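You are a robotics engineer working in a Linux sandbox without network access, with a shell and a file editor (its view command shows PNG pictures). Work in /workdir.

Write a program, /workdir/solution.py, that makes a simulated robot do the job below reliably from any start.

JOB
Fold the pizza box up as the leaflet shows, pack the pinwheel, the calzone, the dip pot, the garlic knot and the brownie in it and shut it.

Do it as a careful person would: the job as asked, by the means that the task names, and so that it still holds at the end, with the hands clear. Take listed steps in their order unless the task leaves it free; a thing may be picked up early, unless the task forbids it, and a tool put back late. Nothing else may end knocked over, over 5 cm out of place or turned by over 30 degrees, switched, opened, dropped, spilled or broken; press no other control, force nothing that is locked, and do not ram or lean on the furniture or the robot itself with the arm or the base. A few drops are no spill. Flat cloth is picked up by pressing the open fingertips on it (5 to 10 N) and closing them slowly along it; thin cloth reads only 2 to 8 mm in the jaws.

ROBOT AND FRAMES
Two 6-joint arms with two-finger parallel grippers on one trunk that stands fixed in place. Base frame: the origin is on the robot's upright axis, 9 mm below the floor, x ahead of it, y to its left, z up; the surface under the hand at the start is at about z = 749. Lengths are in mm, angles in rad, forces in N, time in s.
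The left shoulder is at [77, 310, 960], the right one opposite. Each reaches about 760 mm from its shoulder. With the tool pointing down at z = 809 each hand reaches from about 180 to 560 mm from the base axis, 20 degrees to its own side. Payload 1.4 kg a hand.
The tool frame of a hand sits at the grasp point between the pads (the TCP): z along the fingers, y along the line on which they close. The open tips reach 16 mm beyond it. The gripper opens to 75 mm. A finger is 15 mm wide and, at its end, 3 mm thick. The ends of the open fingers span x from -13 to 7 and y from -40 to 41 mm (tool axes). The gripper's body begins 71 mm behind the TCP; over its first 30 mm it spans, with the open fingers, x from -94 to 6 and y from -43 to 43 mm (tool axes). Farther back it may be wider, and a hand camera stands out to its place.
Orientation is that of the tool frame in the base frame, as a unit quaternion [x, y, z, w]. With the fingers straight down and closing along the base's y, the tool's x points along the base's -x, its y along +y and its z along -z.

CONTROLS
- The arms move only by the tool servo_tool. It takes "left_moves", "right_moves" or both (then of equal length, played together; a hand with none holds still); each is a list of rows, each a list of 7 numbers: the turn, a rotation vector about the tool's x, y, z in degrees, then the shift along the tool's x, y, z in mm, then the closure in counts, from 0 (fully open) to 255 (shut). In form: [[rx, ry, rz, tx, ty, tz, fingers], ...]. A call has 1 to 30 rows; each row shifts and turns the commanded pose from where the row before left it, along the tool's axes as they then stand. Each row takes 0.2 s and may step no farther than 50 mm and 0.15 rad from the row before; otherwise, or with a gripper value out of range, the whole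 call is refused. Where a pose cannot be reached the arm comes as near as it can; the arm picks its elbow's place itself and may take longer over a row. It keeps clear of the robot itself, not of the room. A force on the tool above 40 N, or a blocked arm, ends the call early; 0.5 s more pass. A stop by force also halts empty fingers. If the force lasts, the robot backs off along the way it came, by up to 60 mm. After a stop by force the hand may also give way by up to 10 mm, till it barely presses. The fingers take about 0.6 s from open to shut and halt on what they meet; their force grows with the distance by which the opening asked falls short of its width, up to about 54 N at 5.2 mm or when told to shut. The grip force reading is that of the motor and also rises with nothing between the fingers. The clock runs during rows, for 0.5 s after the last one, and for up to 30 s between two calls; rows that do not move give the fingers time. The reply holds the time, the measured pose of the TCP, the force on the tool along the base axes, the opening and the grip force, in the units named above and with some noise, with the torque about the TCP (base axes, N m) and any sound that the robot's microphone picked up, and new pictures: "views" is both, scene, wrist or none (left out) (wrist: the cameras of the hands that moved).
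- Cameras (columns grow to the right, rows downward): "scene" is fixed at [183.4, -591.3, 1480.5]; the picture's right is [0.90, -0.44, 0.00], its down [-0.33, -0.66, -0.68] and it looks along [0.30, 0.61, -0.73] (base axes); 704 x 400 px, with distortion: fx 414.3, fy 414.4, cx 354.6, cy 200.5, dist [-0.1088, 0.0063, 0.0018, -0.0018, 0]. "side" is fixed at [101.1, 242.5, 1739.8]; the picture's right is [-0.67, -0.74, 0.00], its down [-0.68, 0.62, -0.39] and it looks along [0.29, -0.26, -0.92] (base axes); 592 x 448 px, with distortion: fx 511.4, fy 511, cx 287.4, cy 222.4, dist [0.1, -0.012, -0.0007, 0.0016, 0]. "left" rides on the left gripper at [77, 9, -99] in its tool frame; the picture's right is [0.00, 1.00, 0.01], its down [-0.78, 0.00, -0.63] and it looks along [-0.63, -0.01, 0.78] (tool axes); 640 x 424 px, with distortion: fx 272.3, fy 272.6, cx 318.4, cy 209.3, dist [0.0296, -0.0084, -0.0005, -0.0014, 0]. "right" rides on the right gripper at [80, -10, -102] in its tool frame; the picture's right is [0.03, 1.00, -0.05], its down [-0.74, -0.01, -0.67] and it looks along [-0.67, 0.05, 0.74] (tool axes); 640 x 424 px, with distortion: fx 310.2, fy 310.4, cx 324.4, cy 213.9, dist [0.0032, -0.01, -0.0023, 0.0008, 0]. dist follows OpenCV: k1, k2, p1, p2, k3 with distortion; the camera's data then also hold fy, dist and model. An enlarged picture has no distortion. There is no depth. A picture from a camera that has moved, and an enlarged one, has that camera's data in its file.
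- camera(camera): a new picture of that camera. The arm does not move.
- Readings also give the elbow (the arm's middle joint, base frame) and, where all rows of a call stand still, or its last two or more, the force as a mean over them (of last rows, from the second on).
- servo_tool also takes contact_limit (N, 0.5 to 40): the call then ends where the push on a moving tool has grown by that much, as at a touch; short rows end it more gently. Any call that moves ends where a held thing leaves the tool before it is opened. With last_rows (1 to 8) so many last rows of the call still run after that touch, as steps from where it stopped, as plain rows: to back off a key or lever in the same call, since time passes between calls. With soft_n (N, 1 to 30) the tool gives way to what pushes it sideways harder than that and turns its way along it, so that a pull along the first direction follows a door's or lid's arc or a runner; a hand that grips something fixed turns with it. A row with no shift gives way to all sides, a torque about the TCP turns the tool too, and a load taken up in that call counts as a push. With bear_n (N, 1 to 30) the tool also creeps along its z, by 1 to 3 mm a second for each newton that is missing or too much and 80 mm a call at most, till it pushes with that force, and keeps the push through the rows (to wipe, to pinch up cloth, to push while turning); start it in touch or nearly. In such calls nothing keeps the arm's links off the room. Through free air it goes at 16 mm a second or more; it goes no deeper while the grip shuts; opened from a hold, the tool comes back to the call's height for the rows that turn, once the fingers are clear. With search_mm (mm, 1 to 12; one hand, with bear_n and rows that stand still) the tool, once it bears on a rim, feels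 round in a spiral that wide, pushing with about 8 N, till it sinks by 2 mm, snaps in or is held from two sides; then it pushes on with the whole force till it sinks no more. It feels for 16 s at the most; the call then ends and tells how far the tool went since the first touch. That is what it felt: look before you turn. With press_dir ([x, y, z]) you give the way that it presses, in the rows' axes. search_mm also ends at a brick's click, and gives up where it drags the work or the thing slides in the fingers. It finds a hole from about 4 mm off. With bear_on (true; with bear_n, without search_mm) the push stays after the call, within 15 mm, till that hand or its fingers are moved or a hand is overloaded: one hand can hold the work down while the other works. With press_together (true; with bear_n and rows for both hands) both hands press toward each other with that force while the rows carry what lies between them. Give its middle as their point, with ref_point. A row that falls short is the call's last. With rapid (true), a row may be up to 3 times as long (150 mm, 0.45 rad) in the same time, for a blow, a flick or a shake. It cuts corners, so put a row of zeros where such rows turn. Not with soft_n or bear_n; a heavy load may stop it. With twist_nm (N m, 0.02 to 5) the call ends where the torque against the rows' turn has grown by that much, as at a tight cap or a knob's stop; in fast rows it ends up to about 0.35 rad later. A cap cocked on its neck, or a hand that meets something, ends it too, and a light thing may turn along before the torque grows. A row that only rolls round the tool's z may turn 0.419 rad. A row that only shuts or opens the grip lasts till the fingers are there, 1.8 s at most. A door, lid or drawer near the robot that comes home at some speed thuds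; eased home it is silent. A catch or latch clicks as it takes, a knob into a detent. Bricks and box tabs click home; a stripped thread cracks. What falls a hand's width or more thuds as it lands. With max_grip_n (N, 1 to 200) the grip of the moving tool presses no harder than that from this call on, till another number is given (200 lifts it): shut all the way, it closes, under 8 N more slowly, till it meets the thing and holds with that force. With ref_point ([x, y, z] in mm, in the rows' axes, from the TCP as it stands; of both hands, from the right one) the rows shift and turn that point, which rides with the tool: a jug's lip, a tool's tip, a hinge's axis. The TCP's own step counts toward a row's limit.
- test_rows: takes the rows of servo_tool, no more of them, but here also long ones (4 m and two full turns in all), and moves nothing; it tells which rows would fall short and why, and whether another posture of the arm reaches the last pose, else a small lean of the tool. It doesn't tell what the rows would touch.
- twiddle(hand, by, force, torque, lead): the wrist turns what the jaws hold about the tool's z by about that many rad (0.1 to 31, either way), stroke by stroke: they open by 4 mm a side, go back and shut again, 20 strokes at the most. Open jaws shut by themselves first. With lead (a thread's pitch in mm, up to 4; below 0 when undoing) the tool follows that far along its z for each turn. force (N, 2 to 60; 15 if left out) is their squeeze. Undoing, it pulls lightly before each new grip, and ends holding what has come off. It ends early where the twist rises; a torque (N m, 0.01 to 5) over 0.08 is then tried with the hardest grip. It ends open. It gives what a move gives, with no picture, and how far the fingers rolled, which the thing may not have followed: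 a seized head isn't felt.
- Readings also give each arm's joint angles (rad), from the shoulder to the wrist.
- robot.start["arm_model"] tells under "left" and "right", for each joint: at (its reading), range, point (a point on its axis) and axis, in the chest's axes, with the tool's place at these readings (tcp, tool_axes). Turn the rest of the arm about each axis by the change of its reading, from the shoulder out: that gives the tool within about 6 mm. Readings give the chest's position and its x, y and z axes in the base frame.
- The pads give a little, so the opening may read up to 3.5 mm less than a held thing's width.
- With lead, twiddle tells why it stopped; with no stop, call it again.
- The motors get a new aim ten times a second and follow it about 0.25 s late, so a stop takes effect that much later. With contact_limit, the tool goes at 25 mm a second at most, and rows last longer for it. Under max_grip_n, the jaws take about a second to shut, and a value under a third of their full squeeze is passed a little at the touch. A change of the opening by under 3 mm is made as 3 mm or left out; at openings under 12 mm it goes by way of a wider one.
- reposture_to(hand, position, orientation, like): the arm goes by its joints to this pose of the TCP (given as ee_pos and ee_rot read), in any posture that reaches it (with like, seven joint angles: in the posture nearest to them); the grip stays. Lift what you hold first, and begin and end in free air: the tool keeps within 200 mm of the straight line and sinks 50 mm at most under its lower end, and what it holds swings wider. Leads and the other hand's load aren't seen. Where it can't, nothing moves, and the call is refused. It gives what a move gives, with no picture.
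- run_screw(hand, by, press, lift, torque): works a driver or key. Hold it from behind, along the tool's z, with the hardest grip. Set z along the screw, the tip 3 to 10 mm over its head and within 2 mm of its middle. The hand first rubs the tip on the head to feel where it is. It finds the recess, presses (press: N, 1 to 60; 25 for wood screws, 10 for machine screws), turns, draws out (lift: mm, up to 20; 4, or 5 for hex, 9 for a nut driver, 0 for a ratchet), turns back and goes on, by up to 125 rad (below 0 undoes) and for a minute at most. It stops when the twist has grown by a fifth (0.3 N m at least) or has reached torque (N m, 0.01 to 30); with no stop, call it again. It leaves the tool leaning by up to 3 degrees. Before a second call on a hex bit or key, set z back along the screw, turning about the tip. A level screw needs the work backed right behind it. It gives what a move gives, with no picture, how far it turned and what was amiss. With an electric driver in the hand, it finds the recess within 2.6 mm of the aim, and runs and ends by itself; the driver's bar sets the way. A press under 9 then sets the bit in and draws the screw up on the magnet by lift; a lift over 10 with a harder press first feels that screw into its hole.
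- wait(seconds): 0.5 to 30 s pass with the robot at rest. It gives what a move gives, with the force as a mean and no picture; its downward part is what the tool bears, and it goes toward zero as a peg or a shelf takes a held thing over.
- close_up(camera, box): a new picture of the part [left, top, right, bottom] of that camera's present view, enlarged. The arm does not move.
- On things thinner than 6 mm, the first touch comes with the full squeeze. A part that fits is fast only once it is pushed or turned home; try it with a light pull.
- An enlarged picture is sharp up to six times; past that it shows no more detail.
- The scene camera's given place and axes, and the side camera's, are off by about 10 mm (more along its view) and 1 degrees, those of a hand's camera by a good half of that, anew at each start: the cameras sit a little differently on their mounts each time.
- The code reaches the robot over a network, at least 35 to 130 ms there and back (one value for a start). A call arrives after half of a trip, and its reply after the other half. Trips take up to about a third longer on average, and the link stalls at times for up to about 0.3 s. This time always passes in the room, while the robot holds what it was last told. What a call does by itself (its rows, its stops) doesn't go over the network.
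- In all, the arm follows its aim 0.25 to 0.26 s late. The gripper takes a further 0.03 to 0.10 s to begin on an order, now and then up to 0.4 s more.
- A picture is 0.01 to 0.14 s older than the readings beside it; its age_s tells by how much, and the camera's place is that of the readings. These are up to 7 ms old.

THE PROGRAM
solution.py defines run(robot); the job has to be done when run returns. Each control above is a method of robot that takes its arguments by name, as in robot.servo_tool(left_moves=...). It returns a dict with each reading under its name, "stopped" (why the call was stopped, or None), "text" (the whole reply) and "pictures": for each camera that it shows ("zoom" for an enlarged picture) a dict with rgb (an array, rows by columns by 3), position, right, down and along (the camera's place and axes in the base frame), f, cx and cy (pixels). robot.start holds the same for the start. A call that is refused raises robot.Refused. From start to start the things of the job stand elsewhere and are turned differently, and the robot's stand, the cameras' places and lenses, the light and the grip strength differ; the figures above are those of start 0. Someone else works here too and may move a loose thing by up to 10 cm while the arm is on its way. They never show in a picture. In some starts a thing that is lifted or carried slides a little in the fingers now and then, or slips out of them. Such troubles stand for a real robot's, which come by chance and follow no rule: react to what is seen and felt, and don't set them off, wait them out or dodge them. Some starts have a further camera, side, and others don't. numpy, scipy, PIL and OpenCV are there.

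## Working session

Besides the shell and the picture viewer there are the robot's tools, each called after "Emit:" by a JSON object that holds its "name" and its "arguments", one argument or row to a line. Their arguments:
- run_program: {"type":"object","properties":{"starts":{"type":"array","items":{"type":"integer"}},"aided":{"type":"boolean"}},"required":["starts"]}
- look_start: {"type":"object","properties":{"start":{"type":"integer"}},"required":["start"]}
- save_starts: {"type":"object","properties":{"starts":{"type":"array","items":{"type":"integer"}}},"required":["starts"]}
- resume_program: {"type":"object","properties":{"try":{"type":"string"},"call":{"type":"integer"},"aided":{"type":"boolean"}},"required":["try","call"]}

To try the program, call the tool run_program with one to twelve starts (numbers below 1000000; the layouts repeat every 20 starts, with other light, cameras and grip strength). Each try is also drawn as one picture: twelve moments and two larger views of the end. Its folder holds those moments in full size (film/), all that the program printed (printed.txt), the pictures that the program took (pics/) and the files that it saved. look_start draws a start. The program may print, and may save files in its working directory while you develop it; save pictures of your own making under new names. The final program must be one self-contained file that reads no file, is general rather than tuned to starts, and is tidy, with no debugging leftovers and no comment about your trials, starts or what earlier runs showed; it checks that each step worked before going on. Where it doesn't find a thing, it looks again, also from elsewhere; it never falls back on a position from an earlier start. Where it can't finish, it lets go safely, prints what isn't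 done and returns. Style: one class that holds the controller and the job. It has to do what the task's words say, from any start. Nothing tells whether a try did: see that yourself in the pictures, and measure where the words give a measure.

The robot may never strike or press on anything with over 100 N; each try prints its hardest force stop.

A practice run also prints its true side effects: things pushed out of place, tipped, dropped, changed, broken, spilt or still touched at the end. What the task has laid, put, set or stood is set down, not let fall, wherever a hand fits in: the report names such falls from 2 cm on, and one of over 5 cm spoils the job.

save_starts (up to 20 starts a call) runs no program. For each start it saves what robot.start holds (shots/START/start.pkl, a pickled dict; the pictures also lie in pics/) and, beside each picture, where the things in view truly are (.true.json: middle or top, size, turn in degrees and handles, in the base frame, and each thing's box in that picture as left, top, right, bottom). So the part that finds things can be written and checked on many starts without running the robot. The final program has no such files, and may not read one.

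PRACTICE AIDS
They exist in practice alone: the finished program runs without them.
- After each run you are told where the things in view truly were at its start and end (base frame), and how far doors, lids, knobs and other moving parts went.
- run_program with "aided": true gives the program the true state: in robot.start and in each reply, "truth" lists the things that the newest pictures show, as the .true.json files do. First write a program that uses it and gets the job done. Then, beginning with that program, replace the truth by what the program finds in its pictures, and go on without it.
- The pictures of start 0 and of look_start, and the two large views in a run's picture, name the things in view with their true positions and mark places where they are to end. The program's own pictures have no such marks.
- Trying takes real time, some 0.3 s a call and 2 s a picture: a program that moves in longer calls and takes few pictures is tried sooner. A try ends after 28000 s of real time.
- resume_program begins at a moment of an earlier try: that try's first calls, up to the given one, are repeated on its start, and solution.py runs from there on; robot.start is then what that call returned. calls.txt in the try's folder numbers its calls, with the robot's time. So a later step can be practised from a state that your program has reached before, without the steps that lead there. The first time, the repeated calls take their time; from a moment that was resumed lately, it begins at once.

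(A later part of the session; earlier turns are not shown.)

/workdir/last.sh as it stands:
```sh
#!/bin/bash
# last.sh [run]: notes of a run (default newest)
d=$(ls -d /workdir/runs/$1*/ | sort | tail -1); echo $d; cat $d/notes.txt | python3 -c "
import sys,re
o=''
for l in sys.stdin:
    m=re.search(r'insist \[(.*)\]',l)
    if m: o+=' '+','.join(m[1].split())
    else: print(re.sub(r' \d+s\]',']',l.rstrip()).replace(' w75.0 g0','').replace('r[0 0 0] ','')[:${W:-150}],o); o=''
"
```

Emit:
{"name": "resume_program", "arguments": {
  "try": "046_start17",
  "call": 163,
  "aided": true
}}

```text
start 17: the program ran to its end; ended at 694 s after 535 calls; force stops 0; side effects: pizza box front is still touched; pizza box inner is still touched; pizza box flap is still touched; picture: runs/048_start17/film.png
truly, at the start (base frame, mm): pizza box middle [318.0, -88.0, 743.0], turned 9.0 degrees; pinwheel middle [575.0, 180.0, 755.0], turned -11.0 degrees; pizza box inside top [318.0, -87.0, 744.0], turned 9.0 degrees; calzone middle [586.0, 101.0, 757.0], turned -172.0 degrees; dip pot middle [591.0, 16.0, 756.0], turned -133.0 degrees; garlic knot middle [577.0, -58.0, 757.0], turned 151.0 degrees; brownie middle [587.0, -131.0, 757.0], turned 176.0 degrees; pizza box front wall middle [338.0, -214.0, 743.0], turned to -0.0 degrees (shut 90.0, open 0.0); pizza box left side middle [197.0, -108.0, 743.0], turned to 0.0 degrees (shut 90.0, open 0.0); pizza box wall top middle [343.0, -243.0, 743.0], turned to -0.0 degrees (shut 90.0, open 0.0); pizza box left front ear middle [218.0, -234.0, 743.0], turned to -0.0 degrees (shut 90.0, open 0.0); pizza box right side middle [439.0, -69.0, 743.0], turned to 0.0 degrees (shut 90.0, open 0.0); pizza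 box inner wall middle [347.0, -271.0, 743.0], turned to 0.0 degrees (shut 90.0, open 0.0); pizza box back wall middle [298.0, 37.0, 743.0], turned to -0.0 degrees (shut 90.0, open 0.0); pizza box right front ear middle [459.0, -195.0, 743.0], turned to -0.0 degrees (shut 90.0, open 0.0); pizza box lid middle [278.0, 158.0, 743.0], turned to 0.0 degrees (shut 90.0, open 0.0)
truly, at the end (base frame, mm): pizza box middle [391.0, -85.0, 743.0], turned 15.0 degrees; pinwheel middle [575.0, 180.0, 755.0], turned -11.0 degrees; pizza box inside top [391.0, -83.0, 745.0], turned 15.0 degrees; calzone middle [586.0, 101.0, 757.0], turned -172.0 degrees; dip pot middle [591.0, 16.0, 756.0], turned -133.0 degrees; garlic knot middle [577.0, -58.0, 757.0], turned 151.0 degrees; brownie middle [587.0, -131.0, 757.0], turned 176.0 degrees; pizza box inner wall middle [415.0, -177.0, 770.0], turned to 102.9 degrees (shut 90.0, open 0.0); pizza box front wall middle [417.0, -183.0, 769.0], turned to 90.0 degrees (shut 90.0, open 0.0); pizza box wall top middle [416.0, -180.0, 795.0], turned to 77.5 degrees (shut 90.0, open 0.0); pizza box lid flap middle [301.0, 262.0, 807.0], turned to 0.6 degrees (shut 90.0, open 0.0); pizza box right front ear middle [482.0, -163.0, 769.0], turned to 89.6 degrees (shut 90.0, open 0.0); pizza box left front ear middle [351.0, -197.0, 768.0], turned to 89.6 degrees (shut 90.0, open 0.0); pizza box lid middle [329.0, 153.0, 776.0], turned to 7.3 degrees (shut 90.0, open 0.0); pizza box right lid wing middle [437.0, 184.0, 777.0], turned to 0.2 degrees (shut 90.0, open 0.0); pizza box right side middle [485.0, -60.0, 769.0], turned to 88.9 degrees (shut 90.0, open 0.0)
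truly, parts that move: pizza box front wall turns from 90 (shut) to 0 (open) degrees: -0 at the start, -0.1 to 90.6 on the way, 90 at the end; pizza box left side turns from 90 (shut) to 0 (open) degrees: 0 at the start, 0 to 144.1 on the way, 90.3 at the end; pizza box wall top turns from 90 (shut) to 0 (open) degrees: -0 at the start, -0.1 to 98.5 on the way, 77.5 at the end; pizza box left front ear turns from 90 (shut) to 0 (open) degrees: -0 at the start, -22.3 to 152.2 on the way, 89.6 at the end; pizza box right side turns from 90 (shut) to 0 (open) degrees: 0 at the start, 0 to 90.7 on the way, 88.9 at the end; pizza box inner wall turns from 90 (shut) to 0 (open) degrees: 0 at the start, 0 to 104.2 on the way, 102.9 at the end; pizza box back wall turns from 90 (shut) to 0 (open) degrees: -0 at the start, -1.5 to 0.5 on the way, 0 at the end; pizza box right front ear turns from 90 (shut) to 0 (open) degrees: -0 at the start, -12.7 to 149.4 on the way, 89.6 at the end
```

```bash
cd /workdir && ./last.sh | grep -v '| $' | head -90
```

```text
/workdir/runs/048_start17/
[163] MARK far side 
[163] margins [-44.9, -38.8] 
[163] move [318.  -91.2 743.9   8.5] by [71.1  4.3  0.   5.1] 24.7 
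[167] L [0 192 6] e[0 2 2] r[1 0 1] w0.0 g35 | fs=87 fbe=-13 X=318 Y=-91 YAW=8 
[171]   slide {left: [ 3.3 -1.3 -0. ], right: [10.   2.3 -0. ]} 
[173]   slide {left: [-0.8 -1.  -0. ], right: [ 2.7  1.5 -0. ]} 
[181] seen | X=380 Y=-88 YAW=12 
[181] margins [7.40, 14.5] 
[193] R [-120 -83 17] e[-10 -3 -1] r[-1 3 0] w46.6 g20 | ns=30 
[195] R [-116 -82 44] e[-4 -2 -2] r[0 1 0] w74.5 g0 | ns=9 
[199] R [-118 -52 22] e[-7 -2 -5] r[0 1 0] w74.5 g0 | ns=17 X=384 
[217] R [-38 -51 39] e[7 0 -1] r[0 -7 0] w74.5 g0 | ns=18  2,-1,0 6,-1,3 -47,-8,-23 -10,-2,-3 -15,-2,-2 -13,-1,-1 -10,-1,-2 -7,0,1
[239] R [-27 -50 26] e[1 0 0] r[-1 -7 1] w74.5 g0 |  -19,-2,3 -9,0,6 -10,1,6 -5,2,4 -7,3,0 2,3,3 -2,0,-1 1,0,0 -1,1,0 -1,1,0 -1,0,0
[249] margins [14.2, 22.6] 
[257] R [-118 -53 24] e[-7 -2 -3] r[0 1 0] w74.5 g0 | ns=22 
[275] R [-35 -50 42] e[10 0 3] r[0 -1 0] w74.8 g2 | ns=121 X=386  4,-1,0 8,-1,4 8,0,2 10,0,2 2,0,-4 -9,0,-4 -10,0,-3 -10,0,-3
[297] R [-28 -50 26] e[0 0 -1] w74.8 g1 | ns=144 nfe=-22 nbe=-22  1,0,-1 0,0,1 1,0,-1 0,-1,0 0,-1,1 0,0,1 0,0,1 0,0,1 0,0,1 0,0,1 0,0,1
[299] R [-78 -51 100] e[3 0 -2] r[1 -1 0] w74.5 g0 | ns=85 nfe=-9 nbe=-9 
[307] MARK near side 
[307] margins [15.9] 
[311] R [95 -59 25] e[-3 3 -3] w55.4 g0 | ffe=-13 
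[313] R [95 -59 25] e[-3 3 -3] w2.0 g51 | fs=89 
[315] R [95 -59 25] e[-3 3 -3] w2.0 g51 | X=384 
[349] L [64 71 26] e[-1 0 -2] r[-1 -2 0] w0.0 g40 | fbe=146 Y=-90  2,-5,8 6,-3,6 2,0,3 -1,3,-1 -5,4,-3 -10,3,-3 -3,-4,-2 -9,10,-13 -5,2,-7 -3,1,-4 -2,3,-2 4,-3,5 4,-3,6 -2,4,-2 1,1,1 1,0,2
[351] L [63 118 90] e[1 -4 -5] w0.0 g39 | fbe=87 
[353] R [98 -59 31] e[0 3 3] w2.0 g51 | fs=88 X=387 Y=-88 TILT=2 
[355] R [100 -60 98] e[2 2 -5] w40.1 g0 | TILT=0 
[363] MARK far back ear 
[363] margins [25.6] 
[369] R [-100 -62 27] e[-2 0 -1] w2.0 g51 | ns=90 X=385 
[371] R [-101 -61 26] e[-3 1 -2] w2.0 g51 | Y=-90 
[405] L [-65 69 28] e[0 -2 0] r[-1 1 -1] w0.0 g39 | nbe=144  0,2,2 -2,5,-1 3,6,-3 1,7,-4 -5,5,-3 -4,2,-2 -2,-1,-1 1,0,-1 4,-3,1 6,-8,6 6,-6,5 2,-2,1 2,0,-2 1,2,-1 1,2,0 0,2,0
[407] L [-62 117 92] e[0 -5 -3] w0.0 g39 | nbe=84 
[409] R [-99 -60 29] e[-1 2 1] w2.0 g51 | X=387 Y=-88 
[411] R [-94 -61 103] e[4 1 0] r[0 -1 0] w40.1 g0 | ns=86 
[417] MARK near back ear 
[417] margins [35.5] 
[423] L [-98 63 25] e[0 1 -3] w2.0 g51 | ns=90 
[459] R [-61 -70 30] e[4 0 2] r[0 1 0] w0.0 g35 | nfe=142  -3,-2,0 -7,-1,-2 4,1,0 5,1,0 4,-1,1 5,0,2 4,1,1 7,1,3 5,0,3 -2,0,0 -3,0,0 -2,-1,0 -2,-2,0 -2,-1,0 1,0,0 -4,0,-2
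[461] R [-60 -120 93] e[2 1 -2] r[0 0 1] w0.0 g34 | nfe=84 
[463] L [-98 61 30] e[0 -1 2] w2.0 g51 | Y=-90 
[465] L [-95 58 101] e[3 -4 -2] w40.1 g0 | ns=86 
[471] seen | fs=87 
[471] MARK near front ear 
[471] margins [9.38] 
[471] move [387.9 -91.1 743.9  13. ] by [-4.2 -2.5  0.  -2.3] 20.0 
[479]   slide {left: [ 5. -5. -0.], right: [-0.1 -1.5 -0. ]} 
[481]   slide {left: [ 6.  -4.9 -0. ], right: [ 0.1 -1.3 -0. ]} 
[483]   slide {left: [ 5.9 -5.5 -0. ], right: [ 0.4 -1.1 -0. ]} 
[485]   slide {left: [ 6.2 -5.2 -0. ], right: [ 0.2 -1.2 -0. ]} 
[487]   slide {left: [ 6.6 -5.  -0. ], right: [ 0.3 -1.2 -0. ]} 
[495] margins [9.28] 
[501] L [100 64 26] e[2 2 -2] w2.0 g51 | fs=90 X=392 
[537] R [64 -70 25] e[-1 1 -3] r[0 -1 0] w0.0 g35 | ffe=140  3,-3,7 4,-5,5 1,-1,0 1,2,-2 -1,2,-2 -5,1,-2 -8,3,-2 -10,2,-2 1,2,-1 1,2,-1 1,0,-1 0,-1,-2 0,-1,-2 0,-1,-2 0,-2,-1 1,-1,3
[539] R [63 -119 91] e[1 3 -4] w0.0 g35 | ffe=82 
[541] L [99 62 26] e[1 0 -2] r[-1 0 0] w2.0 g51 | Y=-93 
[543] L [104 59 99] e[6 -3 -4] r[-1 -1 0] w40.1 g0 | fs=87 
[549] margins [35.9] 
[555] L [100 60 28] e[2 -2 0] w2.0 g51 | fs=90 X=397 
[591] R [60 -68 24] e[-7 0 -4] w0.0 g35 | ffe=138  4,-1,5 0,-2,3 0,-2,-1 -4,1,-2 -7,0,-2 2,0,0 -2,0,-5 -2,1,-5 0,2,-1 -1,1,-2 0,-1,1 0,-3,1 -2,-2,1 1,0,3 -6,-1,-2 7,0,4
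[593] R [60 -121 89] e[-2 1 -6] w0.0 g35 | ffe=87 
[595] L [101 55 34] e[3 -7 6] r[-1 0 0] w2.0 g51 | fs=89 X=400 Y=-98 TILT=2 
[597] L [100 59 97] e[2 -3 -6] w40.1 g0 | fs=87 TILT=0 
[603] MARK far front ear 
[603] margins [20.6, -36.6] 
[609] L [-96 30 27] e[1 0 -1] w2.0 g51 | ns=90 X=402 
[613] L [-95 32 46] e[2 2 -10] r[1 0 0] w2.0 g52 | ns=85 X=400 Y=-96 TILT=6 
[615] R [-21 -165 39] e[-1 -6 -8] r[-1 0 0] w75.0 g1 | front=6 wt=3 iw=2 bw=-2 Y=-93 YAW=14 
[617] L [-93 30 30] e[4 0 2] w2.0 g51 | ns=90 front=10 wt=5 iw=4 bw=0 Y=-95 TILT=0 
[619] R [-21 -75 114] e[-1 -1 -1] | nfe=89 ffe=89 front=81 wt=8 iw=7 
[621] R [-6 -228 51] e[-6 6 -5] r[2 1 1] | nfe=86 ffe=87 front=38 wt=1 iw=1 
[623] R [-2 -145 82] e[-2 -1 -2] r[1 1 0] w74.8 g0 | nfe=89 ffe=89 front=83 wt=5 iw=5 
[639] R [-3 -117 28] e[-3 5 6] r[2 0 0] | fs=90 ffe=90 front=90 wt=98 iw=57  3,4,3 3,5,0 4,3,-1 3,3,-3 3,0,-10 3,1,-8 3,-1,-7 3,-5,-6
[641] R [-1 -102 16] e[-1 6 4] r[2 0 0] w75.0 g1 | front=89 wt=97 iw=48 
[641] MARK rolled 
[643] R [-1 -90 12] e[-1 8 2] r[2 0 1] w19.6 g50 | fs=89 wt=85 iw=80 
[645] R [-2 -95 13] e[-2 3 3] r[3 0 1] w8.8 g51 | front=90 wt=76 iw=104 
[647] R [0 -94 13] e[0 4 3] r[6 1 1] w9.5 g51 | wt=79 iw=101 X=402 
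[649] !! ['heard: click, click'] 
[649] R [3 -93 13] e[3 5 3] r[8 1 2] w11.2 g51 | wt=84 iw=97 Y=-92 
[651] R [2 -94 13] e[2 4 -1] r[0 0 1] w8.7 g51 | wt=76 iw=104 
[653] R [1 -97 87] e[1 1 -2] w39.6 g0 | iw=102 
[655] L [-95 31 28] e[2 1 0] r[0 1 1] w2.0 g51 | Y=-96 
[663] MARK locked 
[663] margins [-23.9] 
[663] move [402.1 -97.3 743.9  13.8] by [-11.1  17.7   0.    1.5] 20.1 
[669] R [-2 -98 21] e[-2 0 -1] w8.7 g51 | iw=104 
[673] R [-3 -100 21] e[-3 -2 -1] r[0 0 -1] w8.7 g51 | X=392 Y=-81 
[675] R [1 -100 95] e[1 -2 -2] w39.6 g0 | iw=102 
```

```bash
cd /workdir && ls && wc -l src/*.py dev/*.py | tail -60 && ./last.sh | tail -40
```

```text
build.py
dev
last.sh
mont.py
old
pics
runs
shots
solution.py
src
start0
   349 src/a_head.py
   201 src/b_routines.py
   198 src/c_motion.py
   247 src/d_calib.py
    96 src/e_vision.py
   134 src/g_job.py
    10 dev/c1.py
    29 dev/c10.py
    16 dev/c11.py
    13 dev/c2.py
    13 dev/c3.py
    13 dev/c4.py
    26 dev/c5.py
    21 dev/c6.py
     8 dev/c7.py
    27 dev/c8.py
    17 dev/c9.py
    49 dev/ctl.py
    65 dev/devrun.py
    27 dev/e1.py
    10 dev/e2.py
    14 dev/e3.py
     7 dev/ed.py
    63 dev/fit0.py
    20 dev/fitself.py
    15 dev/hand.py
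    31 dev/kin.py
    17 dev/layouts.py
    34 dev/lib.py
    10 dev/m1.py
    40 dev/mod0.py
    11 dev/old_press.py
    23 dev/p1.py
    14 dev/plan20.py
    17 dev/prim.py
    27 dev/s1.py
    18 dev/s2.py
     8 dev/s3.py
    10 dev/s4.py
    17 dev/selfcol.py
     7 dev/tl.py
    18 dev/util.py
    16 dev/x1.py
    13 dev/x2.py
    11 dev/x3.py
    28 dev/x4.py
    39 dev/x5.py
     2 dev/x6.py
     2 dev/x7.py
  2101 total
[623] R [-2 -145 82] e[-2 -1 -2] r[1 1 0] w74.8 g0 | nfe=89 ffe=89 front=83 wt=5 iw=5 
[639] R [-3 -117 28] e[-3 5 6] r[2 0 0] | fs=90 ffe=90 front=90 wt=98 iw=57  3,4,3 3,5,0 4,3,-1 3,3,-3 3,0,-10 3,1,-8 3,-1,-7 3,-5,-6
[641] R [-1 -102 16] e[-1 6 4] r[2 0 0] w75.0 g1 | front=89 wt=97 iw=48 
[641] MARK rolled 
[643] R [-1 -90 12] e[-1 8 2] r[2 0 1] w19.6 g50 | fs=89 wt=85 iw=80 
[645] R [-2 -95 13] e[-2 3 3] r[3 0 1] w8.8 g51 | front=90 wt=76 iw=104 
[647] R [0 -94 13] e[0 4 3] r[6 1 1] w9.5 g51 | wt=79 iw=101 X=402 
[649] !! ['heard: click, click'] 
[649] R [3 -93 13] e[3 5 3] r[8 1 2] w11.2 g51 | wt=84 iw=97 Y=-92 
[651] R [2 -94 13] e[2 4 -1] r[0 0 1] w8.7 g51 | wt=76 iw=104 
[653] R [1 -97 87] e[1 1 -2] w39.6 g0 | iw=102 
[655] L [-95 31 28] e[2 1 0] r[0 1 1] w2.0 g51 | Y=-96 
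[657] L [-92 28 99] e[5 -2 -4] w40.1 g0 | 
[663] seen | 
[663] MARK locked 
[663] margins [-23.9] 
[663] move [402.1 -97.3 743.9  13.8] by [-11.1  17.7   0.    1.5] 20.1 
[667] R [-1 -96 20] e[-1 2 -2] w55.6 g0 | 
[669] R [-2 -98 21] e[-2 0 -1] w8.7 g51 | iw=104 
[673] R [-3 -100 21] e[-3 -2 -1] r[0 0 -1] w8.7 g51 | X=392 Y=-81 
[675] R [1 -100 95] e[1 -2 -2] w39.6 g0 | iw=102 
[681] seen | 
[681] margins [17.0] 
[685] R [0 -98 20] e[0 0 -2] w55.6 g0 | 
[687] R [-1 -99 21] e[-1 -1 -1] w8.7 g50 | 
[689] R [2 -98 21] e[2 0 -1] w8.7 g51 | X=395 
[691] L [30 374 26] e[0 -1 1] r[0 1 0] | 
[693] R [-5 -98 27] e[-5 0 -5] r[-1 1 0] w8.7 g51 | lid=-3 X=387 TILT=8 
[695] L [33 325 64] e[3 2 -3] | lid=0 X=389 
[697] R [-2 -101 20] e[-2 -3 -2] r[0 0 1] w8.7 g51 | wt=78 lid=7 X=391 Y=-85 TILT=0 
[698] SHORT left hand would fall short: row 27, 28 (row 27: the arm would meet the other arm; short by 5.0 mm and 0.0 rad; no clear posture reaches th 
[698]     j.fold_sides(); j.fold_ears(); j.lock_front(); j.fold_lid() 
    self.begin(self.arrange(lambda: [raise_lid()], raised)) 
    self.perform(routine) 
    self.move(hand, *stops, step=part["step"], rest=part["rest"], squeeze=part["squeeze"]) 
    self.play({hand: self.track(hand, stops, step, rest)}, squeeze) 
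    raise Trouble(verdict[verdict.find("("):]) 
<run_path>.Trouble: (row 27: the arm would meet the other arm; short by 5.0 mm and 0.0 rad; no clear posture reaches the last pose from here) 
 
[698] real 728.7 cpu 19.0 
```

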